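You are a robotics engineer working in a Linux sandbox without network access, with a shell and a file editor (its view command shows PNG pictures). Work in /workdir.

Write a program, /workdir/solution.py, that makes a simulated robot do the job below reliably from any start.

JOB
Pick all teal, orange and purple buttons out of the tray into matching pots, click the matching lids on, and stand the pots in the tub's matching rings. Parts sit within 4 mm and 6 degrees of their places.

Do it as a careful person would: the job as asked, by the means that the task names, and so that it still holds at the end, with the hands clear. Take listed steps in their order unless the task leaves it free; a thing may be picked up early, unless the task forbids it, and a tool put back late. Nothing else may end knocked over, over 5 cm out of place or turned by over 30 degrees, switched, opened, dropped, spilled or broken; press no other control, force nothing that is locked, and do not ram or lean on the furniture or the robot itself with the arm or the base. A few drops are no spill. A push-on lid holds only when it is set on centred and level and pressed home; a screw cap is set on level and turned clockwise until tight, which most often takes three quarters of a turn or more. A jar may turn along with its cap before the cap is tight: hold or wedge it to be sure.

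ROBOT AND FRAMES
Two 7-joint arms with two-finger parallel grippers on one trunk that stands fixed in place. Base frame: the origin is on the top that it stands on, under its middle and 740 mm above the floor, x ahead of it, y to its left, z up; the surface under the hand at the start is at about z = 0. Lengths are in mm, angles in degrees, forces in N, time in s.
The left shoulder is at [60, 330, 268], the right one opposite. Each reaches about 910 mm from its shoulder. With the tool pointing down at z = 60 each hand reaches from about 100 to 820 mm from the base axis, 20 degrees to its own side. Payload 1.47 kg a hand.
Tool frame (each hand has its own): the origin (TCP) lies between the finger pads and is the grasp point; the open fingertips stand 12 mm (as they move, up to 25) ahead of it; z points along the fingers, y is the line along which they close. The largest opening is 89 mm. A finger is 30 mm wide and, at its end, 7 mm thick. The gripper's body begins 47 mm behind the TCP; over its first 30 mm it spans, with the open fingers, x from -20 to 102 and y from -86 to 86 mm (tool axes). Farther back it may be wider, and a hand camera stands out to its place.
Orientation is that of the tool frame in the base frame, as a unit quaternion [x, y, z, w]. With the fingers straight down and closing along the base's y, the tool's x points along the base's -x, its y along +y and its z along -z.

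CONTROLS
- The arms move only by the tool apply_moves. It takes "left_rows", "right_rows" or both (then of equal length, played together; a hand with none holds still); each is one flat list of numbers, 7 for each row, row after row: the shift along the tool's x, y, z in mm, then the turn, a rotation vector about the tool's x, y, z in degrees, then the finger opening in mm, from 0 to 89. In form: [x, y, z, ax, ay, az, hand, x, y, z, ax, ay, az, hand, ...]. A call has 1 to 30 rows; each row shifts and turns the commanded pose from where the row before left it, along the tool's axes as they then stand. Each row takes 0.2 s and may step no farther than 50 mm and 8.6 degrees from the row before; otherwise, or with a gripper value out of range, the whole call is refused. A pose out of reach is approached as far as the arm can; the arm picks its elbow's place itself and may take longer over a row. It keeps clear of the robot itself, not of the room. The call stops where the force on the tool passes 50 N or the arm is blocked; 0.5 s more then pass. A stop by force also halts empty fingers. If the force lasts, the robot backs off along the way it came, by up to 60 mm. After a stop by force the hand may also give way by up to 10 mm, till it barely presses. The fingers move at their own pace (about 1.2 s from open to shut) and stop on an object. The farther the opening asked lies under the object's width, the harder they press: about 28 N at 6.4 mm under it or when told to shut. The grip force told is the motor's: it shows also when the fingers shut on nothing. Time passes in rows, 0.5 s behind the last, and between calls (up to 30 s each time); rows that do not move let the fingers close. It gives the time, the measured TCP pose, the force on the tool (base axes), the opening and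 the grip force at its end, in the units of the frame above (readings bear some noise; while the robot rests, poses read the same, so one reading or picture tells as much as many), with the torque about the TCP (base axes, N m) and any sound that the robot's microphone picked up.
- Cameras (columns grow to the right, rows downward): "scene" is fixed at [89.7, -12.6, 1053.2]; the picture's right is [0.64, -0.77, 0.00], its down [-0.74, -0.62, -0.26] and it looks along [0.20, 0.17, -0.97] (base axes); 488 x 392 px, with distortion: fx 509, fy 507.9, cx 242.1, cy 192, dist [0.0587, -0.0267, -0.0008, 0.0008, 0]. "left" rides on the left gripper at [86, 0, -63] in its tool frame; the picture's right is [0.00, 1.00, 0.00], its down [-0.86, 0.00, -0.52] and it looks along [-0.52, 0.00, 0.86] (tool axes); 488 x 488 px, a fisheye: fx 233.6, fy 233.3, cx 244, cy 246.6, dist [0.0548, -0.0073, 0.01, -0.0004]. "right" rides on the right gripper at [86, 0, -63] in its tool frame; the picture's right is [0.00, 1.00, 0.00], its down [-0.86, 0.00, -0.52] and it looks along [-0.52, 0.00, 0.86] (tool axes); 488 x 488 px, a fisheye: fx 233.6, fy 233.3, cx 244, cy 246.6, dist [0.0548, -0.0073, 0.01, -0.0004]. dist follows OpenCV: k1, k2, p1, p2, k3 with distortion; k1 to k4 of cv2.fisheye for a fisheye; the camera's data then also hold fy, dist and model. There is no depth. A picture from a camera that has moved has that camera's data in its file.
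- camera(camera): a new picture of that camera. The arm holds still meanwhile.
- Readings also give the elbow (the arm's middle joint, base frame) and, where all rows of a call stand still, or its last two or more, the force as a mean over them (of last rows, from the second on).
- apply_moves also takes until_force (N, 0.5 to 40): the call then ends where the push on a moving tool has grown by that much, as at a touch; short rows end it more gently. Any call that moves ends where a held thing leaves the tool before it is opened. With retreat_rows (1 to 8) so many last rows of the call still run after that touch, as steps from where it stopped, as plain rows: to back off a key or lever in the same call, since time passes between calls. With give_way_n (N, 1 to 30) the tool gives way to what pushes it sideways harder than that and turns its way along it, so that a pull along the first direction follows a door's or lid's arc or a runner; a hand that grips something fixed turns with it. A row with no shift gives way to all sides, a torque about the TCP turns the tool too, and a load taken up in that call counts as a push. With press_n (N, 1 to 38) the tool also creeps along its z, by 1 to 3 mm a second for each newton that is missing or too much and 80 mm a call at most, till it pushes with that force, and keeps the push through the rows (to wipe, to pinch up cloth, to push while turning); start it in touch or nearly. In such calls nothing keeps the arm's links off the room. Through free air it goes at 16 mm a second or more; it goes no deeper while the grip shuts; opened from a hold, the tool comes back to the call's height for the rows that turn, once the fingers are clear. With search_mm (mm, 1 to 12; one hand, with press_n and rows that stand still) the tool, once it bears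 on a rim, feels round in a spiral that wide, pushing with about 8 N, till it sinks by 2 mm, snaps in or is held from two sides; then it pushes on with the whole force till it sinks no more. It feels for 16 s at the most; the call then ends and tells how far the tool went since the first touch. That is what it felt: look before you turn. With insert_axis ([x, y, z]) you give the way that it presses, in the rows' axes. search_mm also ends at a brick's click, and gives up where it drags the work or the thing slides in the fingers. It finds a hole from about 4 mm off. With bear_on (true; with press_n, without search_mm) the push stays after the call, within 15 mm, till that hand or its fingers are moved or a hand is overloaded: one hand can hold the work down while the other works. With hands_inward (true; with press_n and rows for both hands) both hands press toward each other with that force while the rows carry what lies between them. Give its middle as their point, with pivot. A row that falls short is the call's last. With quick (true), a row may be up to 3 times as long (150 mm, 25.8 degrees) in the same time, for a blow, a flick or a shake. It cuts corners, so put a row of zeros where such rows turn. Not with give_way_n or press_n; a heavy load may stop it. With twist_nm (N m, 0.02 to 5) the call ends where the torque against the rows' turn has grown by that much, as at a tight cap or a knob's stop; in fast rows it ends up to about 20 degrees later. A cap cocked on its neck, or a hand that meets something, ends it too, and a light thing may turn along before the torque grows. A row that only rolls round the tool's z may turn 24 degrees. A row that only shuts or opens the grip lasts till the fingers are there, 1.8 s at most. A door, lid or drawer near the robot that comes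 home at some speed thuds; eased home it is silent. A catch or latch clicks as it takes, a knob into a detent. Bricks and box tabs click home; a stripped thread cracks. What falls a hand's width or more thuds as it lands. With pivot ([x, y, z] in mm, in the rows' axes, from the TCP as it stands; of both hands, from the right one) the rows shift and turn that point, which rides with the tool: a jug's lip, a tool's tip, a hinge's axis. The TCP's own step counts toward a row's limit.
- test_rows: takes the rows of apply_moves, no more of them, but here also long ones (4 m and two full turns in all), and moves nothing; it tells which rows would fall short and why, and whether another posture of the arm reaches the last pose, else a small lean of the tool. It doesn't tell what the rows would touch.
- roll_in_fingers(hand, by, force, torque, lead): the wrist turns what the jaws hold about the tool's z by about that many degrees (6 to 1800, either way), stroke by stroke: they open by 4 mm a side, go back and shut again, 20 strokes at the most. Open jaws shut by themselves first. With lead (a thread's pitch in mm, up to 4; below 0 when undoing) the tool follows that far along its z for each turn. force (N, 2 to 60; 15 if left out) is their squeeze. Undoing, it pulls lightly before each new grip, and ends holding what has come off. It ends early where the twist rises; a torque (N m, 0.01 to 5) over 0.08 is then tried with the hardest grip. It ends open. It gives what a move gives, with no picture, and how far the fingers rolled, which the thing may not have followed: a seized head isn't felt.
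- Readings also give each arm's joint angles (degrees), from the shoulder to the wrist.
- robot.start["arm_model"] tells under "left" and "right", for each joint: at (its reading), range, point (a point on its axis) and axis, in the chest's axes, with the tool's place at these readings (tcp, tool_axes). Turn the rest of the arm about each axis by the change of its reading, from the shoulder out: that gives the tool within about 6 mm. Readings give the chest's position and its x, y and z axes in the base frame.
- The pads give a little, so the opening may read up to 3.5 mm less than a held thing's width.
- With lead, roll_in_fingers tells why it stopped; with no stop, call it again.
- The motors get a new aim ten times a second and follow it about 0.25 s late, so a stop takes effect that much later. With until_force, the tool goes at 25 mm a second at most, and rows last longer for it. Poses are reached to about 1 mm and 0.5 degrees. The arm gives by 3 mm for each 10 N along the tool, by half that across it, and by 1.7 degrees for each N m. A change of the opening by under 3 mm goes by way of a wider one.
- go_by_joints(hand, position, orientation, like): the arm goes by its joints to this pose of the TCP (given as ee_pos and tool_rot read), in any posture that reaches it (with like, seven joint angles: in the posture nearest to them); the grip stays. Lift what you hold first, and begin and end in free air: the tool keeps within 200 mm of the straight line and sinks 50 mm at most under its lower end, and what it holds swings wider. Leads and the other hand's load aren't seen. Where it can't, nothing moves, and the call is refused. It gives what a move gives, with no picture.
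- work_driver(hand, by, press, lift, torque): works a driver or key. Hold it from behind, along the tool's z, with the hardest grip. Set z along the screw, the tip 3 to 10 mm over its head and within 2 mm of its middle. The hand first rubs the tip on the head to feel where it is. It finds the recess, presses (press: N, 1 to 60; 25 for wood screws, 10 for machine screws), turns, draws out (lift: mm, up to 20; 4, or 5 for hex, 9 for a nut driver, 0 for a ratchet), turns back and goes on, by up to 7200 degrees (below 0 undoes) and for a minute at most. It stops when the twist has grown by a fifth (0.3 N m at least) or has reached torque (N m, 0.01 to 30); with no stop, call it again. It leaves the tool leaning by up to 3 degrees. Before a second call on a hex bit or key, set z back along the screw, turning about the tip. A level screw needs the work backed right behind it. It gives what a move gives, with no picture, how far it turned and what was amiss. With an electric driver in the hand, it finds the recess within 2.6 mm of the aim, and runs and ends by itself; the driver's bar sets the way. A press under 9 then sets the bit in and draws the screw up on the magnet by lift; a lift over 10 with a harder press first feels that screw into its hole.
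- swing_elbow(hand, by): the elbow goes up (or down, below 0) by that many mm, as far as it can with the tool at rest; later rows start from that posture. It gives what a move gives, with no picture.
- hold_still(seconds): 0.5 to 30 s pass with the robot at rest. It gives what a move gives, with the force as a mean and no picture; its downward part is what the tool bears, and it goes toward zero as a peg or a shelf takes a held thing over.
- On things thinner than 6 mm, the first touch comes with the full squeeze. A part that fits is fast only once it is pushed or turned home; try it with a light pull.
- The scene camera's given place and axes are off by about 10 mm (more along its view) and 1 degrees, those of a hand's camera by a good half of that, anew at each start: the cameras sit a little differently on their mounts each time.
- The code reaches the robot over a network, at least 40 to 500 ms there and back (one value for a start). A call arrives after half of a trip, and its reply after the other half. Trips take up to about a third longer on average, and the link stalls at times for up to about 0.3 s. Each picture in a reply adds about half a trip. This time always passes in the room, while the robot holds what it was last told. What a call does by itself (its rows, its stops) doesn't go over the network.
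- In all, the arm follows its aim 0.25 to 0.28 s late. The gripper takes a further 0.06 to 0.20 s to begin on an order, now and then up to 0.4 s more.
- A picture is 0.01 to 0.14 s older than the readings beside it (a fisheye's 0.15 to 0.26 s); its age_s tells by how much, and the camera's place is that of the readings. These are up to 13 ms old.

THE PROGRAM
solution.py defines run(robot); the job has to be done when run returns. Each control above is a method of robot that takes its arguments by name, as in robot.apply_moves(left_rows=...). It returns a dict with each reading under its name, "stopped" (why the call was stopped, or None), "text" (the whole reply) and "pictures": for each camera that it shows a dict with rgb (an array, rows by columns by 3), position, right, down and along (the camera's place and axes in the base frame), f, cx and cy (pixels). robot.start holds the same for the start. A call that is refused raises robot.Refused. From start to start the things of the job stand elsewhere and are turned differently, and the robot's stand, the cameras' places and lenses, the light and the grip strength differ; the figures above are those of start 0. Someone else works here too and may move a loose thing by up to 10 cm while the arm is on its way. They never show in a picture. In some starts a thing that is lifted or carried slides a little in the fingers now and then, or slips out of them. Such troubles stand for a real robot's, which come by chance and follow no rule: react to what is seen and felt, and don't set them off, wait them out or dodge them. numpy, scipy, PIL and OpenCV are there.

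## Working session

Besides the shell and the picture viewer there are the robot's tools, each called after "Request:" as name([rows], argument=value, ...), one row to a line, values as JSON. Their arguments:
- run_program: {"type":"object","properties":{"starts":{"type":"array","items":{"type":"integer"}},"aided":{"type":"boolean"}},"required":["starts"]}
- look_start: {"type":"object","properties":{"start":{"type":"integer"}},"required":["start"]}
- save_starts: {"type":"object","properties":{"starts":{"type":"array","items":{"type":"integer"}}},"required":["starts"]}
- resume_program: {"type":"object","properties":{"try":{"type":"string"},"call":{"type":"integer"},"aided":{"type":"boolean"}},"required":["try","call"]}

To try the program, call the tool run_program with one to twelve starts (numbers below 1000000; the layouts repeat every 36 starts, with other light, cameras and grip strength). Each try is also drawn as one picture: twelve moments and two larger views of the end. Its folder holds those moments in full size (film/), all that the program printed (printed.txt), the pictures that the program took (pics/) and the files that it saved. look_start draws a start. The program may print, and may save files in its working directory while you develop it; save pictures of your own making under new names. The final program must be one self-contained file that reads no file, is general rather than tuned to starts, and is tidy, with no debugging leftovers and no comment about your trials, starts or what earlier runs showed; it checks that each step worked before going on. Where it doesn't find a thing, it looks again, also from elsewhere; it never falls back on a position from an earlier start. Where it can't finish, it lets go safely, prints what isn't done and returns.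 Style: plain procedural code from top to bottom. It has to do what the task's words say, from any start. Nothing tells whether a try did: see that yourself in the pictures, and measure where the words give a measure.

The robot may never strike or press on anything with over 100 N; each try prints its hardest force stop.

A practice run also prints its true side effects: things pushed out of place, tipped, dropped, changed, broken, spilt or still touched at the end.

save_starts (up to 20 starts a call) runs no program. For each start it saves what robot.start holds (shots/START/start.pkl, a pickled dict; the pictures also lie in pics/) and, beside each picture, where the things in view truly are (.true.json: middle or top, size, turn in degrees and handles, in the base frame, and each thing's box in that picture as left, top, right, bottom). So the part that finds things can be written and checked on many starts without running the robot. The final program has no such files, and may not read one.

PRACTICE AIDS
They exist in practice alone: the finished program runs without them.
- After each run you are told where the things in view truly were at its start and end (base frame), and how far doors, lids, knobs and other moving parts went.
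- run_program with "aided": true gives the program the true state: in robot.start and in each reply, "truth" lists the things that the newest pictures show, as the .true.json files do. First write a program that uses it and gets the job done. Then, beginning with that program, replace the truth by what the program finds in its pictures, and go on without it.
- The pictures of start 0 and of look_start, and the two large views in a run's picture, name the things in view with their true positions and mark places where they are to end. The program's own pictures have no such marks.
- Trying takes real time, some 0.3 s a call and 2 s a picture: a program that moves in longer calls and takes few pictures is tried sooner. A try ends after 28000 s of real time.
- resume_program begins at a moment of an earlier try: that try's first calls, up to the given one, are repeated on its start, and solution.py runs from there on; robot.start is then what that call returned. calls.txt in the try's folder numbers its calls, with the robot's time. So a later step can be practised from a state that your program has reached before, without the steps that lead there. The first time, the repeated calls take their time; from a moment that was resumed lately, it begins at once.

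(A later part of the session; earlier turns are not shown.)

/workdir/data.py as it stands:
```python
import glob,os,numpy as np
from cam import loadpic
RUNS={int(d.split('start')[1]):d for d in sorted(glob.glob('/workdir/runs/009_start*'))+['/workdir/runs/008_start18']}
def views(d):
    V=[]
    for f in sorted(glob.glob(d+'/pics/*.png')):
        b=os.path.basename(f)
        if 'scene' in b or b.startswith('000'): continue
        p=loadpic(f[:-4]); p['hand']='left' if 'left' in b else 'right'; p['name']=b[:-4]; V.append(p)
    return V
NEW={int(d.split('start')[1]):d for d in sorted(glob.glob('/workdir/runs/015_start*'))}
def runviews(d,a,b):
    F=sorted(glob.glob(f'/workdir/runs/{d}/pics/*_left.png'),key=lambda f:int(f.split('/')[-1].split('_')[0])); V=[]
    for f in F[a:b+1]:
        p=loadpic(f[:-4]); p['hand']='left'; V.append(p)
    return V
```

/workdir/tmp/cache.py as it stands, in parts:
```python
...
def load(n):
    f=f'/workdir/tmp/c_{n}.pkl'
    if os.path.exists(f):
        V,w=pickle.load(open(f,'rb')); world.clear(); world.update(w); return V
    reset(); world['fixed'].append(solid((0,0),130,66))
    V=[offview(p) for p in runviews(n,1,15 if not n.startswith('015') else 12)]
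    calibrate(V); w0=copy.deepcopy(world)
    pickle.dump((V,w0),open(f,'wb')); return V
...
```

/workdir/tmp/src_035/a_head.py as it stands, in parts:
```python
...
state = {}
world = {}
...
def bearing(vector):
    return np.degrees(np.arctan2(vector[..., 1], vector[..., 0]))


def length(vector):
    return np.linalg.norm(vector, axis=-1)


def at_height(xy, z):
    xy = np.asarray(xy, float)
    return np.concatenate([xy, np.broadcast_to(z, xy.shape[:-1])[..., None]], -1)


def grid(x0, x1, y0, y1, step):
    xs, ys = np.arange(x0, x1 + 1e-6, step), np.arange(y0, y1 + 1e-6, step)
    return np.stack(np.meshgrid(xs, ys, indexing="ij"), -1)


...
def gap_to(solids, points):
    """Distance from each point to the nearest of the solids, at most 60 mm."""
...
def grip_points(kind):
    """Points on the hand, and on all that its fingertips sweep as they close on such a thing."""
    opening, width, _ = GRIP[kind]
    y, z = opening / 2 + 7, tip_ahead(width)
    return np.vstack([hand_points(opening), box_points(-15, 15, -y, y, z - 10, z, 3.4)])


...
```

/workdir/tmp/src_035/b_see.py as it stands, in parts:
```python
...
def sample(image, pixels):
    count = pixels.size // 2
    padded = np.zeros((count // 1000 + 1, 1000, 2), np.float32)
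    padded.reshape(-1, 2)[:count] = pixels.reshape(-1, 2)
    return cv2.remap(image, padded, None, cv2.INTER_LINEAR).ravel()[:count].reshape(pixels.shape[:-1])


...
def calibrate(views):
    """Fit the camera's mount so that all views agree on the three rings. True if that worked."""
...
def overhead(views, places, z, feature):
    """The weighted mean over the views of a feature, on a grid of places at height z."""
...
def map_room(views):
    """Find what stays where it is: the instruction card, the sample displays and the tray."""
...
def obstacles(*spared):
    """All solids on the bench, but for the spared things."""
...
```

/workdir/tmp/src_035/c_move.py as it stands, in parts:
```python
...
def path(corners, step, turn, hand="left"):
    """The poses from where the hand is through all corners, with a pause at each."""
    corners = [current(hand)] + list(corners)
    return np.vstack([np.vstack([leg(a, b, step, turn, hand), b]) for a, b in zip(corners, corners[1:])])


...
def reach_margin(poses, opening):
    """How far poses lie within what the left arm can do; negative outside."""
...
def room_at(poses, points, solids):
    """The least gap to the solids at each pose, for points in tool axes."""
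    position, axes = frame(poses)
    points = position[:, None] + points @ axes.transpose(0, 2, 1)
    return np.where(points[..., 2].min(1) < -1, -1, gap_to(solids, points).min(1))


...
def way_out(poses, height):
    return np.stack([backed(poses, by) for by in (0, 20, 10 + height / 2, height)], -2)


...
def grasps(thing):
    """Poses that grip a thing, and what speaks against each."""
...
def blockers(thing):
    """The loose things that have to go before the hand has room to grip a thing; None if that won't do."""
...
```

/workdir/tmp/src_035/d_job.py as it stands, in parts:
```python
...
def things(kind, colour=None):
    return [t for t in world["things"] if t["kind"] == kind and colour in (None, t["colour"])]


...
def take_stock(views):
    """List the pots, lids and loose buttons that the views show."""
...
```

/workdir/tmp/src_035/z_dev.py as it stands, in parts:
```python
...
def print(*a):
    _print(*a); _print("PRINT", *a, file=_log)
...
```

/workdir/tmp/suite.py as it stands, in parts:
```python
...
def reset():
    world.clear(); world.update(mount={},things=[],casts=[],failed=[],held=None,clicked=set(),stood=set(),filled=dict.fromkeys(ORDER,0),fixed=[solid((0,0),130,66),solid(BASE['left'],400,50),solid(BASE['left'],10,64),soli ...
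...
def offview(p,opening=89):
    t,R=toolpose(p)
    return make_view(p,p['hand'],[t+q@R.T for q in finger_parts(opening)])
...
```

Request:
run_program(starts=[143,140,119,115,265,235,254,240,278,292,230,246], aided=true)

```text
start 143: the program ran to its end; ended at 834 s after 784 calls; force stops 0; side effects: none; picture: runs/035_start143/film.png
truly, at the start (base frame, mm): order tub middle [440.0, 126.0, 12.0], turned -92.0 degrees; teal button pot middle [356.0, 316.0, 21.0], turned -99.0 degrees; teal coat button middle [342.0, 204.0, 11.0], turned 167.0 degrees; teal coat button middle [311.0, -189.0, 7.0], turned 137.0 degrees; teal coat button middle [255.0, 255.0, 7.0], turned 133.0 degrees; teal coat button middle [356.0, -149.0, 7.0], turned -88.0 degrees; orange button pot middle [449.0, 328.0, 21.0], turned 40.0 degrees; orange coat button middle [180.0, 111.0, 7.0], turned 173.0 degrees; orange coat button middle [390.0, -102.0, 7.0], turned -148.0 degrees; orange coat button middle [132.0, 238.0, 7.0], turned 157.0 degrees; orange coat button middle [178.0, 280.0, 7.0], turned 108.0 degrees; purple button pot middle [279.0, 329.0, 21.0], turned -178.0 degrees; purple coat button middle [221.0, 315.0, 7.0], turned -87.0 degrees; purple coat button middle [251.0, 98.0, 11.0], turned -77.0 degrees; purple coat button middle [168.0, 52.0, 7.0], turned -55.0 degrees; teal snap lid middle [274.0, -66.0, 5.0], turned 87.0 degrees
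truly, at the end (base frame, mm): order tub middle [440.0, 126.0, 12.0], turned -92.0 degrees; teal button pot middle [356.0, 316.0, 21.0], turned -99.0 degrees; teal coat button middle [366.0, 321.0, 10.0], turned -148.0 degrees; teal coat button middle [349.0, 327.0, 12.0], turned 172.0 degrees; teal coat button middle [255.0, 255.0, 7.0], turned 133.0 degrees; teal coat button middle [344.0, 304.0, 13.0], turned -29.0 degrees; orange button pot middle [449.0, 328.0, 21.0], turned 40.0 degrees; orange coat button middle [454.0, 344.0, 13.0], turned 171.0 degrees; orange coat button middle [460.0, 323.0, 12.0], turned -59.0 degrees; orange coat button middle [445.0, 313.0, 10.0], turned 59.0 degrees; orange coat button middle [440.0, 331.0, 10.0], turned 62.0 degrees; purple button pot middle [288.0, 325.0, 21.0], turned -179.0 degrees; purple coat button middle [291.0, 310.0, 12.0], turned -78.0 degrees; purple coat button middle [272.0, 321.0, 12.0], turned -110.0 degrees; purple coat button middle [287.0, 340.0, 10.0], turned -6.0 degrees; teal snap lid middle [274.0, -66.0, 5.0], turned 87.0 degrees
Looking again: there is no free way for the hand with the teal button
Looking again: there is no free way for the hand with the teal button
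Looking again: there is no free way for the hand with the teal button
Looking again: there is no free way for the hand with the teal button
Looking again: there is no free way for the hand with the teal button
Looking again: there is no free way for the hand with the teal button
Looking again: there is no free way for the hand with the teal button
Looking again: there is no free way for the hand with the teal button
Looking again: there is no free way for the hand with the teal button
Looking again: there is no free way for the hand with the teal button
Looking again: there is no free way for the hand with the teal button
Giving up: there is no free way for the hand with the teal button
Not done: one teal button lies loose; not all teal buttons were seen to go into their pot; the teal lid is not on; the orange lid is not on; the purple lid is not on; the teal pot is not in its ring; the orange pot is not in its ring; the purple pot is not in its ring

start 140: the program ran to its end; ended at 755 s after 499 calls; force stops 0; side effects: none; picture: runs/035_start140/film.png
truly, at the start (base frame, mm): order tub middle [453.0, 1.0, 12.0], turned -88.0 degrees; teal button pot middle [588.0, 291.0, 21.0], turned 145.0 degrees; teal coat button middle [229.0, 14.0, 11.0], turned -16.0 degrees; teal coat button middle [328.0, -284.0, 7.0], turned -79.0 degrees; teal coat button middle [255.0, 162.0, 7.0], turned -112.0 degrees; teal coat button middle [387.0, -162.0, 7.0], turned 24.0 degrees; orange button pot middle [337.0, 234.0, 21.0], turned 98.0 degrees; orange coat button middle [115.0, 82.0, 7.0], turned -126.0 degrees; orange coat button middle [217.0, 203.0, 7.0], turned -147.0 degrees; orange coat button middle [347.0, -71.0, 11.0], turned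 -40.0 degrees; orange coat button middle [354.0, -212.0, 7.0], turned 16.0 degrees; purple button pot middle [106.0, 151.0, 21.0], turned 174.0 degrees; purple coat button middle [253.0, 251.0, 7.0], turned 146.0 degrees; purple coat button middle [175.0, -137.0, 7.0], turned -14.0 degrees; purple coat button middle [271.0, -184.0, 7.0], turned -107.0 degrees; teal snap lid middle [407.0, -328.0, 5.0], turned -159.0 degrees
truly, at the end (base frame, mm): order tub middle [453.0, 1.0, 12.0], turned -89.0 degrees; teal button pot middle [450.0, 74.0, 24.0], turned 75.0 degrees; orange button pot middle [453.0, 2.0, 24.0], turned 97.0 degrees; purple button pot middle [455.0, -73.0, 24.0], turned -78.0 degrees; teal snap lid middle [450.0, 74.0, 43.0], turned -60.0 degrees; orange snap lid middle [453.0, 2.0, 43.0], turned -120.0 degrees; purple snap lid middle [455.0, -73.0, 43.0], turned -1.0 degrees; medium teal button middle [261.0, 374.0, 14.0], turned 90.0 degrees; empty shade card middle [335.0, 550.0, 7.0], turned -90.0 degrees; large black button middle [317.0, 374.0, 14.0], turned 90.0 degrees; small teal button middle [261.0, 316.0, 14.0], turned 90.0 degrees; small black button middle [373.0, 374.0, 14.0], turned 90.0 degrees; large orange button middle [317.0, 316.0, 14.0], turned 90.0 degrees; button block middle [345.0, 345.0, 6.0], turned -90.0 degrees; small orange button middle [373.0, 316.0, 14.0], turned 90.0 degrees; small pink button middle [429.0, 374.0, 14.0], turned 90.0 degrees
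Done.

start 119: the program ran to its end; ended at 985 s after 876 calls; force stops 0; side effects: none; picture: runs/035_start119/film.png
truly, at the start (base frame, mm): order tub middle [453.0, 5.0, 12.0], turned -88.0 degrees; teal button pot middle [388.0, 207.0, 21.0], turned -87.0 degrees; teal coat button middle [351.0, 21.0, 11.0], turned 116.0 degrees; teal coat button middle [509.0, -292.0, 7.0], turned 162.0 degrees; teal coat button middle [504.0, 286.0, 7.0], turned -68.0 degrees; teal coat button middle [172.0, 31.0, 7.0], turned 169.0 degrees; orange button pot middle [470.0, 201.0, 21.0], turned 84.0 degrees; orange coat button middle [146.0, -96.0, 7.0], turned -24.0 degrees; orange coat button middle [116.0, 198.0, 7.0], turned -38.0 degrees; orange coat button middle [201.0, -147.0, 7.0], turned -3.0 degrees; orange coat button middle [160.0, 143.0, 7.0], turned 80.0 degrees; purple button pot middle [273.0, 210.0, 21.0], turned -83.0 degrees; purple coat button middle [200.0, 130.0, 7.0], turned 131.0 degrees; purple coat button middle [162.0, -205.0, 7.0], turned -10.0 degrees; purple coat button middle [224.0, -68.0, 11.0], turned 55.0 degrees; teal snap lid middle [271.0, -172.0, 5.0], turned 58.0 degrees
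truly, at the end (base frame, mm): order tub middle [453.0, 5.0, 12.0], turned -88.0 degrees; teal button pot middle [388.0, 207.0, 21.0], turned -87.0 degrees; teal coat button middle [381.0, 221.0, 10.0], turned 135.0 degrees; teal coat button middle [397.0, 198.0, 10.0], turned -113.0 degrees; teal coat button middle [379.0, 202.0, 10.0], turned -90.0 degrees; teal coat button middle [401.0, 217.0, 10.0], turned -134.0 degrees; orange button pot middle [470.0, 201.0, 21.0], turned 84.0 degrees; orange coat button middle [462.0, 211.0, 10.0], turned -6.0 degrees; orange coat button middle [459.0, 192.0, 10.0], turned 70.0 degrees; orange coat button middle [477.0, 189.0, 10.0], turned 174.0 degrees; orange coat button middle [482.0, 210.0, 10.0], turned -28.0 degrees; purple button pot middle [273.0, 210.0, 21.0], turned -83.0 degrees; purple coat button middle [261.0, 201.0, 10.0], turned 105.0 degrees; purple coat button middle [269.0, 225.0, 12.0], turned 30.0 degrees; purple coat button middle [284.0, 217.0, 12.0], turned -141.0 degrees; teal snap lid middle [271.0, -172.0, 5.0], turned 58.0 degrees
Looking again: the fingers met something on their way to the purple button
Looking again: the fingers met something on their way to the purple button
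Looking again: the fingers met something on their way to the purple button
Looking again: the fingers met something on their way to the purple button
Looking again: the fingers met something on their way to the purple button
Looking again: the fingers met something on their way to the purple button
Looking again: the fingers met something on their way to the purple button
Looking again: the fingers met something on their way to the purple button
Looking again: the fingers met something on their way to the purple button
Looking again: the fingers met something on their way to the purple button
Looking again: the fingers met something on their way to the purple button
Giving up: the fingers met something on their way to the purple button
Not done: one purple button lies loose; the teal lid is not on; the orange lid is not on; the purple lid is not on; the teal pot is not in its ring; the orange pot is not in its ring; the purple pot is not in its ring

start 115: the program ran to its end; ended at 547 s after 422 calls; force stops 0; side effects: none; picture: runs/035_start115/film.png
truly, at the start (base frame, mm): order tub middle [457.0, 36.0, 12.0], turned -91.0 degrees; teal button pot middle [370.0, 210.0, 21.0], turned -90.0 degrees; teal coat button middle [273.0, 213.0, 7.0], turned 120.0 degrees; teal coat button middle [136.0, 197.0, 7.0], turned 136.0 degrees; teal coat button middle [167.0, -85.0, 7.0], turned 112.0 degrees; teal coat button middle [345.0, 123.0, 11.0], turned 12.0 degrees; orange button pot middle [461.0, 211.0, 21.0], turned -93.0 degrees; orange coat button middle [249.0, 253.0, 7.0], turned 105.0 degrees; orange coat button middle [347.0, -5.0, 11.0], turned -178.0 degrees; orange coat button middle [172.0, 18.0, 7.0], turned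 -4.0 degrees; orange coat button middle [487.0, 303.0, 7.0], turned -23.0 degrees; purple button pot middle [555.0, 313.0, 21.0], turned 86.0 degrees; purple coat button middle [119.0, -51.0, 7.0], turned -145.0 degrees; purple coat button middle [302.0, 166.0, 7.0], turned 46.0 degrees; purple coat button middle [187.0, 195.0, 7.0], turned -120.0 degrees; teal snap lid middle [225.0, -176.0, 5.0], turned 100.0 degrees
truly, at the end (base frame, mm): order tub middle [456.0, 39.0, 12.0], turned -91.0 degrees; teal button pot middle [457.0, 113.0, 24.0], turned -88.0 degrees; orange button pot middle [456.0, 39.0, 24.0], turned -113.0 degrees; purple button pot middle [456.0, -35.0, 24.0], turned 66.0 degrees; teal snap lid middle [457.0, 113.0, 43.0], turned 143.0 degrees; orange snap lid middle [456.0, 39.0, 43.0], turned 125.0 degrees; purple snap lid middle [456.0, -35.0, 43.0], turned -107.0 degrees; medium teal button middle [261.0, 374.0, 14.0], turned 90.0 degrees; empty shade card middle [335.0, 550.0, 7.0], turned -90.0 degrees; large black button middle [317.0, 374.0, 14.0], turned 90.0 degrees; small black button middle [373.0, 374.0, 14.0], turned 90.0 degrees; small teal button middle [261.0, 316.0, 14.0], turned 90.0 degrees; button block middle [345.0, 345.0, 6.0], turned -90.0 degrees; large orange button middle [317.0, 316.0, 14.0], turned 90.0 degrees; small orange button middle [373.0, 316.0, 14.0], turned 90.0 degrees; small pink button middle [429.0, 374.0, 14.0], turned 90.0 degrees
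Done.

start 265: the program ran to its end; ended at 703 s after 497 calls; force stops 0; side effects: none; picture: runs/035_start265/film.png
truly, at the start (base frame, mm): order tub middle [445.0, 120.0, 12.0], turned -90.0 degrees; teal button pot middle [374.0, 345.0, 21.0], turned -92.0 degrees; teal coat button middle [300.0, 26.0, 11.0], turned 2.0 degrees; teal coat button middle [427.0, -152.0, 7.0], turned -85.0 degrees; teal coat button middle [329.0, 79.0, 11.0], turned -166.0 degrees; teal coat button middle [494.0, -148.0, 7.0], turned 174.0 degrees; orange button pot middle [464.0, 317.0, 21.0], turned -94.0 degrees; orange coat button middle [351.0, 11.0, 11.0], turned -107.0 degrees; orange coat button middle [216.0, 338.0, 7.0], turned -88.0 degrees; orange coat button middle [249.0, 69.0, 11.0], turned 109.0 degrees; orange coat button middle [206.0, -126.0, 7.0], turned -18.0 degrees; purple button pot middle [284.0, 340.0, 21.0], turned -79.0 degrees; purple coat button middle [129.0, 209.0, 7.0], turned 87.0 degrees; purple coat button middle [165.0, 57.0, 7.0], turned 22.0 degrees; purple coat button middle [175.0, 127.0, 7.0], turned -25.0 degrees; teal snap lid middle [273.0, -85.0, 5.0], turned 94.0 degrees
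truly, at the end (base frame, mm): order tub middle [444.0, 120.0, 12.0], turned -90.0 degrees; teal button pot middle [444.0, 194.0, 24.0], turned -114.0 degrees; teal coat button middle [441.0, 211.0, 15.0], turned 29.0 degrees; orange button pot middle [444.0, 119.0, 24.0], turned -120.0 degrees; purple button pot middle [444.0, 46.0, 24.0], turned -118.0 degrees; teal snap lid middle [444.0, 194.0, 43.0], turned 147.0 degrees; orange snap lid middle [444.0, 119.0, 43.0], turned 16.0 degrees; purple snap lid middle [444.0, 46.0, 43.0], turned -97.0 degrees; medium teal button middle [261.0, 474.0, 14.0], turned 90.0 degrees; small teal button middle [261.0, 416.0, 14.0], turned 90.0 degrees; large black button middle [317.0, 474.0, 14.0], turned 90.0 degrees; large orange button middle [317.0, 416.0, 14.0], turned 90.0 degrees; button block middle [345.0, 445.0, 6.0], turned -90.0 degrees; small black button middle [373.0, 474.0, 14.0], turned 90.0 degrees; small orange button middle [373.0, 416.0, 14.0], turned 90.0 degrees; small pink button middle [429.0, 474.0, 14.0], turned 90.0 degrees
Looking again: the fingers missed the teal lid
Done.

start 235: the program ran to its end; ended at 657 s after 498 calls; force stops 0; side effects: none; picture: runs/035_start235/film.png
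truly, at the start (base frame, mm): order tub middle [443.0, 130.0, 12.0], turned -88.0 degrees; teal button pot middle [364.0, 322.0, 21.0], turned -101.0 degrees; teal coat button middle [250.0, 41.0, 11.0], turned -67.0 degrees; teal coat button middle [331.0, -167.0, 7.0], turned 40.0 degrees; teal coat button middle [345.0, 68.0, 11.0], turned -138.0 degrees; teal coat button middle [446.0, -93.0, 7.0], turned -77.0 degrees; orange button pot middle [470.0, 319.0, 21.0], turned 95.0 degrees; orange coat button middle [250.0, -177.0, 7.0], turned 27.0 degrees; orange coat button middle [157.0, -82.0, 7.0], turned 112.0 degrees; orange coat button middle [342.0, 219.0, 11.0], turned -4.0 degrees; orange coat button middle [187.0, -31.0, 7.0], turned -84.0 degrees; purple button pot middle [272.0, 349.0, 21.0], turned -91.0 degrees; purple coat button middle [181.0, 237.0, 7.0], turned 1.0 degrees; purple coat button middle [330.0, 256.0, 7.0], turned 58.0 degrees; purple coat button middle [156.0, 130.0, 7.0], turned -84.0 degrees; teal snap lid middle [285.0, -70.0, 5.0], turned 90.0 degrees
truly, at the end (base frame, mm): order tub middle [443.0, 130.0, 12.0], turned -88.0 degrees; teal button pot middle [439.0, 203.0, 24.0], turned -117.0 degrees; teal coat button middle [443.0, 219.0, 13.0], turned 59.0 degrees; orange button pot middle [443.0, 131.0, 24.0], turned 69.0 degrees; purple button pot middle [445.0, 57.0, 24.0], turned -82.0 degrees; teal snap lid middle [439.0, 203.0, 43.0], turned 153.0 degrees; orange snap lid middle [443.0, 131.0, 43.0], turned 113.0 degrees; purple snap lid middle [445.0, 57.0, 43.0], turned -137.0 degrees; medium teal button middle [261.0, 474.0, 14.0], turned 90.0 degrees; small teal button middle [261.0, 416.0, 14.0], turned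 90.0 degrees; large black button middle [317.0, 474.0, 14.0], turned 90.0 degrees; large orange button middle [317.0, 416.0, 14.0], turned 90.0 degrees; button block middle [345.0, 445.0, 6.0], turned -90.0 degrees; small black button middle [373.0, 474.0, 14.0], turned 90.0 degrees; small orange button middle [373.0, 416.0, 14.0], turned 90.0 degrees; small pink button middle [429.0, 474.0, 14.0], turned 90.0 degrees
Looking again: the fingers missed the orange button
Done.

start 254: the program ran to its end; ended at 692 s after 437 calls; force stops 0; side effects: none; picture: runs/035_start254/film.png
truly, at the start (base frame, mm): order tub middle [455.0, -97.0, 12.0], turned -92.0 degrees; teal button pot middle [354.0, 93.0, 21.0], turned 5.0 degrees; teal coat button middle [160.0, -91.0, 7.0], turned -80.0 degrees; teal coat button middle [420.0, -371.0, 7.0], turned 150.0 degrees; teal coat button middle [164.0, -3.0, 7.0], turned -111.0 degrees; teal coat button middle [373.0, -297.0, 7.0], turned -94.0 degrees; orange button pot middle [458.0, 139.0, 21.0], turned -16.0 degrees; orange coat button middle [278.0, 58.0, 7.0], turned -132.0 degrees; orange coat button middle [306.0, -302.0, 7.0], turned 174.0 degrees; orange coat button middle [344.0, -256.0, 7.0], turned -122.0 degrees; orange coat button middle [284.0, -257.0, 7.0], turned -71.0 degrees; purple button pot middle [263.0, 137.0, 21.0], turned 84.0 degrees; purple coat button middle [132.0, 82.0, 7.0], turned -30.0 degrees; purple coat button middle [229.0, -71.0, 11.0], turned 17.0 degrees; purple coat button middle [201.0, 135.0, 7.0], turned 63.0 degrees; teal snap lid middle [202.0, -343.0, 5.0], turned -87.0 degrees
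truly, at the end (base frame, mm): order tub middle [455.0, -97.0, 12.0], turned -92.0 degrees; teal button pot middle [457.0, -24.0, 24.0], turned 2.0 degrees; orange button pot middle [455.0, -96.0, 24.0], turned -38.0 degrees; purple button pot middle [453.0, -171.0, 24.0], turned 75.0 degrees; teal snap lid middle [457.0, -24.0, 43.0], turned -40.0 degrees; orange snap lid middle [455.0, -96.0, 43.0], turned 15.0 degrees; purple snap lid middle [453.0, -171.0, 43.0], turned -57.0 degrees; empty shade card middle [335.0, 450.0, 7.0], turned -90.0 degrees; button block middle [345.0, 655.0, 6.0], turned -90.0 degrees; medium teal button middle [261.0, 274.0, 14.0], turned 90.0 degrees; large black button middle [317.0, 274.0, 14.0], turned 90.0 degrees; small black button middle [373.0, 274.0, 14.0], turned 90.0 degrees; button block middle [345.0, 245.0, 6.0], turned -90.0 degrees; small teal button middle [261.0, 216.0, 14.0], turned 90.0 degrees; finished sample card middle [540.0, 450.0, 91.0], turned -90.0 degrees; large orange button middle [317.0, 216.0, 14.0], turned 90.0 degrees
Done.

start 240: the program ran to its end; ended at 699 s after 512 calls; force stops 0; side effects: none; picture: runs/035_start240/film.png
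truly, at the start (base frame, mm): order tub middle [395.0, 220.0, 12.0], turned -90.0 degrees; teal button pot middle [317.0, 396.0, 21.0], turned 145.0 degrees; teal coat button middle [378.0, 65.0, 7.0], turned 155.0 degrees; teal coat button middle [175.0, 139.0, 11.0], turned -41.0 degrees; teal coat button middle [113.0, 179.0, 7.0], turned 78.0 degrees; teal coat button middle [245.0, 269.0, 11.0], turned 73.0 degrees; orange button pot middle [408.0, 453.0, 21.0], turned 91.0 degrees; orange coat button middle [307.0, 29.0, 7.0], turned -140.0 degrees; orange coat button middle [248.0, 388.0, 7.0], turned -124.0 degrees; orange coat button middle [102.0, 68.0, 7.0], turned -27.0 degrees; orange coat button middle [219.0, 435.0, 7.0], turned 144.0 degrees; purple button pot middle [141.0, 423.0, 21.0], turned -102.0 degrees; purple coat button middle [146.0, -22.0, 7.0], turned 127.0 degrees; purple coat button middle [438.0, 63.0, 7.0], turned -16.0 degrees; purple coat button middle [51.0, 215.0, 7.0], turned 43.0 degrees; teal snap lid middle [221.0, 40.0, 5.0], turned 94.0 degrees
truly, at the end (base frame, mm): order tub middle [395.0, 220.0, 12.0], turned -90.0 degrees; teal button pot middle [395.0, 294.0, 24.0], turned 125.0 degrees; orange button pot middle [394.0, 219.0, 24.0], turned 53.0 degrees; purple button pot middle [395.0, 146.0, 24.0], turned -130.0 degrees; teal snap lid middle [395.0, 294.0, 43.0], turned 149.0 degrees; orange snap lid middle [394.0, 219.0, 43.0], turned -69.0 degrees; purple snap lid middle [395.0, 146.0, 43.0], turned -5.0 degrees; large orange button middle [267.0, 516.0, 14.0], turned 90.0 degrees; small teal button middle [211.0, 516.0, 14.0], turned 90.0 degrees; small orange button middle [323.0, 516.0, 14.0], turned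 90.0 degrees; large black button middle [267.0, 574.0, 14.0], turned 90.0 degrees; medium teal button middle [211.0, 574.0, 14.0], turned 90.0 degrees; button block middle [295.0, 545.0, 6.0], turned -90.0 degrees; small black button middle [323.0, 574.0, 14.0], turned 90.0 degrees; small pink button middle [379.0, 574.0, 14.0], turned 90.0 degrees; pink coat button middle [198.0, 307.0, 11.0], turned 90.0 degrees
Looking again: there is no free way for the hand with the purple button
Done.

start 278: the program ran to its end; ended at 667 s after 516 calls; force stops 0; side effects: none; picture: runs/035_start278/film.png
truly, at the start (base frame, mm): order tub middle [445.0, 120.0, 12.0], turned -90.0 degrees; teal button pot middle [370.0, 341.0, 21.0], turned -85.0 degrees; teal coat button middle [478.0, -46.0, 7.0], turned 46.0 degrees; teal coat button middle [229.0, 278.0, 7.0], turned -7.0 degrees; teal coat button middle [96.0, 135.0, 7.0], turned 79.0 degrees; teal coat button middle [374.0, -64.0, 7.0], turned -121.0 degrees; orange button pot middle [541.0, 289.0, 21.0], turned 99.0 degrees; orange coat button middle [336.0, 40.0, 11.0], turned -74.0 degrees; orange coat button middle [219.0, 329.0, 7.0], turned -89.0 degrees; orange coat button middle [373.0, -149.0, 7.0], turned 116.0 degrees; orange coat button middle [153.0, 324.0, 7.0], turned -167.0 degrees; purple button pot middle [288.0, 312.0, 21.0], turned -92.0 degrees; purple coat button middle [200.0, 156.0, 7.0], turned 12.0 degrees; purple coat button middle [191.0, -52.0, 7.0], turned -83.0 degrees; purple coat button middle [236.0, -119.0, 7.0], turned -26.0 degrees; teal snap lid middle [285.0, -58.0, 5.0], turned 89.0 degrees
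truly, at the end (base frame, mm): order tub middle [444.0, 123.0, 12.0], turned -91.0 degrees; teal button pot middle [445.0, 197.0, 24.0], turned -104.0 degrees; orange button pot middle [445.0, 123.0, 24.0], turned 56.0 degrees; purple button pot middle [444.0, 48.0, 24.0], turned -54.0 degrees; teal snap lid middle [445.0, 197.0, 43.0], turned 105.0 degrees; orange snap lid middle [445.0, 123.0, 43.0], turned 12.0 degrees; purple snap lid middle [444.0, 48.0, 43.0], turned 15.0 degrees; medium teal button middle [261.0, 474.0, 14.0], turned 90.0 degrees; small teal button middle [261.0, 416.0, 14.0], turned 90.0 degrees; large black button middle [317.0, 474.0, 14.0], turned 90.0 degrees; large orange button middle [317.0, 416.0, 14.0], turned 90.0 degrees; button block middle [345.0, 445.0, 6.0], turned -90.0 degrees; small black button middle [373.0, 474.0, 14.0], turned 90.0 degrees; small orange button middle [373.0, 416.0, 14.0], turned 90.0 degrees; small pink button middle [429.0, 474.0, 14.0], turned 90.0 degrees; empty shade card middle [335.0, 650.0, 7.0], turned -90.0 degrees
Looking again: the fingers met something on their way to the teal pot
Done.

start 292: the program ran to its end; ended at 643 s after 439 calls; force stops 0; side effects: none; picture: runs/035_start292/film.png
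truly, at the start (base frame, mm): order tub middle [445.0, 140.0, 12.0], turned -93.0 degrees; teal button pot middle [366.0, 326.0, 21.0], turned -78.0 degrees; teal coat button middle [245.0, -156.0, 7.0], turned -121.0 degrees; teal coat button middle [155.0, 274.0, 7.0], turned -6.0 degrees; teal coat button middle [123.0, 137.0, 7.0], turned 170.0 degrees; teal coat button middle [343.0, 78.0, 11.0], turned 117.0 degrees; orange button pot middle [468.0, 329.0, 21.0], turned -94.0 degrees; orange coat button middle [131.0, 216.0, 7.0], turned 151.0 degrees; orange coat button middle [380.0, -54.0, 7.0], turned 32.0 degrees; orange coat button middle [371.0, -133.0, 7.0], turned 54.0 degrees; orange coat button middle [170.0, 344.0, 7.0], turned -64.0 degrees; purple button pot middle [273.0, 304.0, 21.0], turned -100.0 degrees; purple coat button middle [343.0, -71.0, 7.0], turned -2.0 degrees; purple coat button middle [160.0, 74.0, 7.0], turned -108.0 degrees; purple coat button middle [223.0, -86.0, 7.0], turned 79.0 degrees; teal snap lid middle [454.0, -60.0, 5.0], turned -32.0 degrees
truly, at the end (base frame, mm): order tub middle [445.0, 140.0, 12.0], turned -93.0 degrees; teal button pot middle [450.0, 213.0, 24.0], turned -94.0 degrees; orange button pot middle [444.0, 139.0, 24.0], turned -91.0 degrees; purple button pot middle [440.0, 67.0, 24.0], turned -77.0 degrees; teal snap lid middle [450.0, 213.0, 43.0], turned 76.0 degrees; orange snap lid middle [444.0, 139.0, 43.0], turned -158.0 degrees; purple snap lid middle [440.0, 67.0, 43.0], turned 171.0 degrees; medium teal button middle [261.0, 474.0, 14.0], turned 90.0 degrees; large black button middle [317.0, 474.0, 14.0], turned 90.0 degrees; small teal button middle [261.0, 416.0, 14.0],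 turned 90.0 degrees; large orange button middle [317.0, 416.0, 14.0], turned 90.0 degrees; button block middle [345.0, 445.0, 6.0], turned -90.0 degrees; small black button middle [373.0, 474.0, 14.0], turned 90.0 degrees; small orange button middle [373.0, 416.0, 14.0], turned 90.0 degrees; small pink button middle [429.0, 474.0, 14.0], turned 90.0 degrees; empty shade card middle [335.0, 650.0, 7.0], turned -90.0 degrees
Done.

start 230: the program ran to its end; ended at 627 s after 492 calls; force stops 0; side effects: none; picture: runs/035_start230/film.png
truly, at the start (base frame, mm): order tub middle [460.0, 131.0, 12.0], turned -91.0 degrees; teal button pot middle [365.0, 326.0, 21.0], turned -89.0 degrees; teal coat button middle [308.0, 339.0, 7.0], turned -33.0 degrees; teal coat button middle [409.0, -171.0, 7.0], turned -47.0 degrees; teal coat button middle [331.0, 210.0, 11.0], turned 90.0 degrees; teal coat button middle [174.0, 334.0, 7.0], turned -67.0 degrees; orange button pot middle [447.0, 329.0, 21.0], turned -20.0 degrees; orange coat button middle [442.0, -24.0, 7.0], turned -57.0 degrees; orange coat button middle [169.0, -70.0, 7.0], turned 156.0 degrees; orange coat button middle [242.0, 110.0, 11.0], turned 140.0 degrees; orange coat button middle [146.0, 181.0, 7.0], turned 157.0 degrees; purple button pot middle [246.0, 315.0, 21.0], turned -101.0 degrees; purple coat button middle [309.0, -42.0, 7.0], turned -58.0 degrees; purple coat button middle [336.0, 8.0, 11.0], turned 84.0 degrees; purple coat button middle [240.0, -60.0, 7.0], turned 119.0 degrees; teal snap lid middle [319.0, -211.0, 5.0], turned -106.0 degrees
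truly, at the end (base frame, mm): order tub middle [460.0, 132.0, 12.0], turned -91.0 degrees; teal button pot middle [462.0, 206.0, 24.0], turned -105.0 degrees; orange button pot middle [459.0, 131.0, 24.0], turned -67.0 degrees; purple button pot middle [459.0, 59.0, 24.0], turned -131.0 degrees; teal snap lid middle [462.0, 206.0, 43.0], turned 10.0 degrees; orange snap lid middle [459.0, 131.0, 43.0], turned 124.0 degrees; purple snap lid middle [459.0, 59.0, 43.0], turned -89.0 degrees; medium teal button middle [261.0, 474.0, 14.0], turned 90.0 degrees; small teal button middle [261.0, 416.0, 14.0], turned 90.0 degrees; large black button middle [317.0, 474.0, 14.0], turned 90.0 degrees; large orange button middle [317.0, 416.0, 14.0], turned 90.0 degrees; button block middle [345.0, 445.0, 6.0], turned -90.0 degrees; small black button middle [373.0, 474.0, 14.0], turned 90.0 degrees; small orange button middle [373.0, 416.0, 14.0], turned 90.0 degrees; small pink button middle [429.0, 474.0, 14.0], turned 90.0 degrees; empty shade card middle [335.0, 650.0, 7.0], turned -90.0 degrees
Looking again: the fingers missed the orange button
Done.

start 246: the program ran to its end; ended at 774 s after 497 calls; force stops 0; side effects: none; picture: runs/035_start246/film.png
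truly, at the start (base frame, mm): order tub middle [445.0, 120.0, 12.0], turned -90.0 degrees; teal button pot middle [378.0, 350.0, 21.0], turned -87.0 degrees; teal coat button middle [142.0, 120.0, 7.0], turned -52.0 degrees; teal coat button middle [227.0, -41.0, 7.0], turned -43.0 degrees; teal coat button middle [223.0, 137.0, 11.0], turned 105.0 degrees; teal coat button middle [291.0, 188.0, 11.0], turned -168.0 degrees; orange button pot middle [465.0, 299.0, 21.0], turned -169.0 degrees; orange coat button middle [250.0, -183.0, 7.0], turned 161.0 degrees; orange coat button middle [359.0, 279.0, 7.0], turned 124.0 degrees; orange coat button middle [356.0, 15.0, 11.0], turned 49.0 degrees; orange coat button middle [471.0, -46.0, 7.0], turned -128.0 degrees; purple button pot middle [287.0, 292.0, 21.0], turned -89.0 degrees; purple coat button middle [232.0, 30.0, 11.0], turned 77.0 degrees; purple coat button middle [157.0, 267.0, 7.0], turned -137.0 degrees; purple coat button middle [240.0, 81.0, 11.0], turned -25.0 degrees; teal snap lid middle [497.0, -159.0, 5.0], turned 0.0 degrees
truly, at the end (base frame, mm): order tub middle [447.0, 120.0, 12.0], turned -93.0 degrees; teal button pot middle [451.0, 195.0, 24.0], turned -112.0 degrees; orange button pot middle [447.0, 119.0, 24.0], turned 167.0 degrees; purple button pot middle [443.0, 46.0, 24.0], turned -114.0 degrees; teal snap lid middle [451.0, 195.0, 43.0], turned 26.0 degrees; orange snap lid middle [447.0, 119.0, 43.0], turned -67.0 degrees; purple snap lid middle [443.0, 46.0, 43.0], turned 119.0 degrees; medium teal button middle [261.0, 474.0, 14.0], turned 90.0 degrees; small teal button middle [261.0, 416.0, 14.0], turned 90.0 degrees; large black button middle [317.0, 474.0, 14.0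], turned 90.0 degrees; large orange button middle [317.0, 416.0, 14.0], turned 90.0 degrees; button block middle [345.0, 445.0, 6.0], turned -90.0 degrees; small black button middle [373.0, 474.0, 14.0], turned 90.0 degrees; small orange button middle [373.0, 416.0, 14.0], turned 90.0 degrees; small pink button middle [429.0, 474.0, 14.0], turned 90.0 degrees; empty shade card middle [335.0, 650.0, 7.0], turned -90.0 degrees
Looking again: the fingers missed the teal button
Done.
```

```bash
cd /workdir && grep -v '^[0-9]*    \. ' runs/035_start119/log.txt | grep -E 'board|stand|panel|tray|PRINT|PICK purple|thing purple button|SURVEY' | cut -c1-110 | head -24; echo; grep -v '^[0-9]*    \. ' runs/035_start143/log.txt | grep -E 'tray|PRINT|PICK teal|DRAW|SET DOWN|refused|thing teal button \[25|thing purple pot|PICK purple pot' | cut -c1-130 | head -24
```

```text
15 SURVEY 1
50 panel 580 turn 0 slope 0.58 foot 530 -124 300
50 board [345. 346.] [ 99. 208.] 90
50 stand [473. 551.] [195.  16.] 0
50 tray [290.5  21.5] (np.float32(0.08472001), np.float64(0.0))
50    thing purple button [223. -67.] 1.00 err [-1.   0.7]
50    thing purple button [ 163. -204.] 1.00 err [0.6 0.9]
50    thing purple button [429. 729.] 0.98 err [229.4 599.2]
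50    thing purple button [202. 131.] 0.98 err [1.6 0.7]
120 PICK purple button button [202. 131.]
186 PICK purple button button [223. -67.]
275 PICK purple button button [ 163. -204.]
298 PICK purple button button [429. 729.]
PRINT Looking again: the fingers met something on their way to the purple button
313 SURVEY 2
350    thing purple button [430. 728.] 0.99 err [160.8 503.4]
383 PICK purple button button [430. 728.]
PRINT Looking again: the fingers met something on their way to the purple button
396 SURVEY 3
434    thing purple button [431. 729.] 0.90 err [161.6 504. ]
434 PICK purple button button [431. 729.]
PRINT Looking again: the fingers met something on their way to the purple button
452 SURVEY 4
490    thing purple button [429. 729.] 0.99 err [160.  504.1]

46 tray [289.  120.5] (np.float32(0.080600254), np.float64(0.0))
46    thing purple pot [279. 329.] 0.96 err [-0.3 -0.1]
46    thing teal button [254. 253.] 0.74 err [-1.2 -2. ]
115 PICK purple pot pot [279. 329.]
126 SET DOWN pot [286. 326.]
156 DRAW OUT teal button [254. 253.]
PRINT Looking again: there is no free way for the hand with the teal button
194    thing purple pot [287. 325.] 0.94 err [-0.7  0.4]
194    thing teal button [255. 252.] 0.73 err [-0.4 -2.6]
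272 PICK teal button button [341. 203.]
317 PICK teal button button [ 356. -151.]
339 PICK teal button button [ 310. -191.]
363 DRAW OUT teal button [255. 252.]
PRINT Looking again: there is no free way for the hand with the teal button
403    thing purple pot [288. 325.] 0.99 err [-0.   0.4]
403    thing teal button [255. 253.] 0.78 err [-0.3 -2.2]
403 DRAW OUT teal button [255. 253.]
PRINT Looking again: there is no free way for the hand with the teal button
449    thing purple pot [287. 326.] 0.93 err [-0.5  0.7]
449    thing teal button [254. 253.] 0.76 err [-0.8 -2.2]
449 DRAW OUT teal button [254. 253.]
PRINT Looking again: there is no free way for the hand with the teal button
495    thing purple pot [287. 326.] 0.94 err [-0.7  0.6]
495    thing teal button [254. 253.] 0.75 err [-0.6 -2.5]
```

```bash
cd /workdir && cat > tmp/u16.py <<'EOF'
exec(open('/workdir/tmp/suite.py').read())
def fresh(n):
    f=f'/workdir/tmp/wm_{n}.pkl'
    if os.path.exists(f): world.clear(); world.update(pickle.load(open(f,'rb'))); return [offview(p) for p in runviews(n,1,15)]
    reset(); V=[offview(p) for p in runviews(n,1,15)]; calibrate(V); map_room(V); pickle.dump(copy.deepcopy(world),open(f,'wb')); return V
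if __name__=='__main__':
    V=fresh('035_start119'); places=grid(200,520,560,830,1.0)
    ims=[]
    for c in ('grey','orange'):
        o=overhead(V,places,10,lambda v,p:sample(v[c],p)); ims.append(o if c=='grey' else o*255)
    ims.append((ims[1]>0.33*255)*255)
    V=fresh('035_start143'); take_stock(V); places=grid(215,215+106.7,200,290,1/3)
    o=overhead(V,places,14,lambda v,p:sample(v['grey'],p)); g=gap_to(obstacles(),at_height(places,1)); o[np.abs(g)<0.2]=255; ims.append(o)
    cv2.imwrite('/workdir/tmp/m.png',cv2.resize(np.hstack([i[:320][::-1,::-1] for i in ims]).astype(np.uint8),None,fx=1.4,fy=1.4))
    state.update(left_ee_pos=[300,200,200],left_tool_rot=[0,1,0,0])
    b=min(things('button','teal'),key=lambda t:length(t['xy']-(255,255))); print(b, bearing(world['tray']['axes'][:,0]))
    for xy in (b['xy'],np.array([255.,255.])):
        b['xy']=xy; P,C=grasps(b); r=room_at(P,grip_points('button'),obstacles(b)); m=reach_margin(way_out(P,70),32).min(1)
        for i in np.argsort(-r)[:4]: print(P[i].round(),r[i].round(1),m[i].round())
        print(blockers(b))
EOF
python3 tmp/u16.py
```

```text
{'kind': 'button', 'colour': 'teal', 'xy': array([253.77525925, 252.99235241])} 0.0
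[251. 263.  26.  88.   0.] 1.9 -10.0
[251. 263.  26. -92.   0.] 1.9 -10.0
[254. 263.  26. -92.   0.] 1.8 -7.0
[254. 263.  26.  88.   0.] 1.8 -7.0
None
[252. 265.  26. -91.   0.] 4.1 -10.0
[252. 265.  26.  89.   0.] 4.1 -10.0
[255. 265.  26. -91.   0.] 4.1 -6.0
[255. 265.  26.  89.   0.] 4.1 -6.0
None
```

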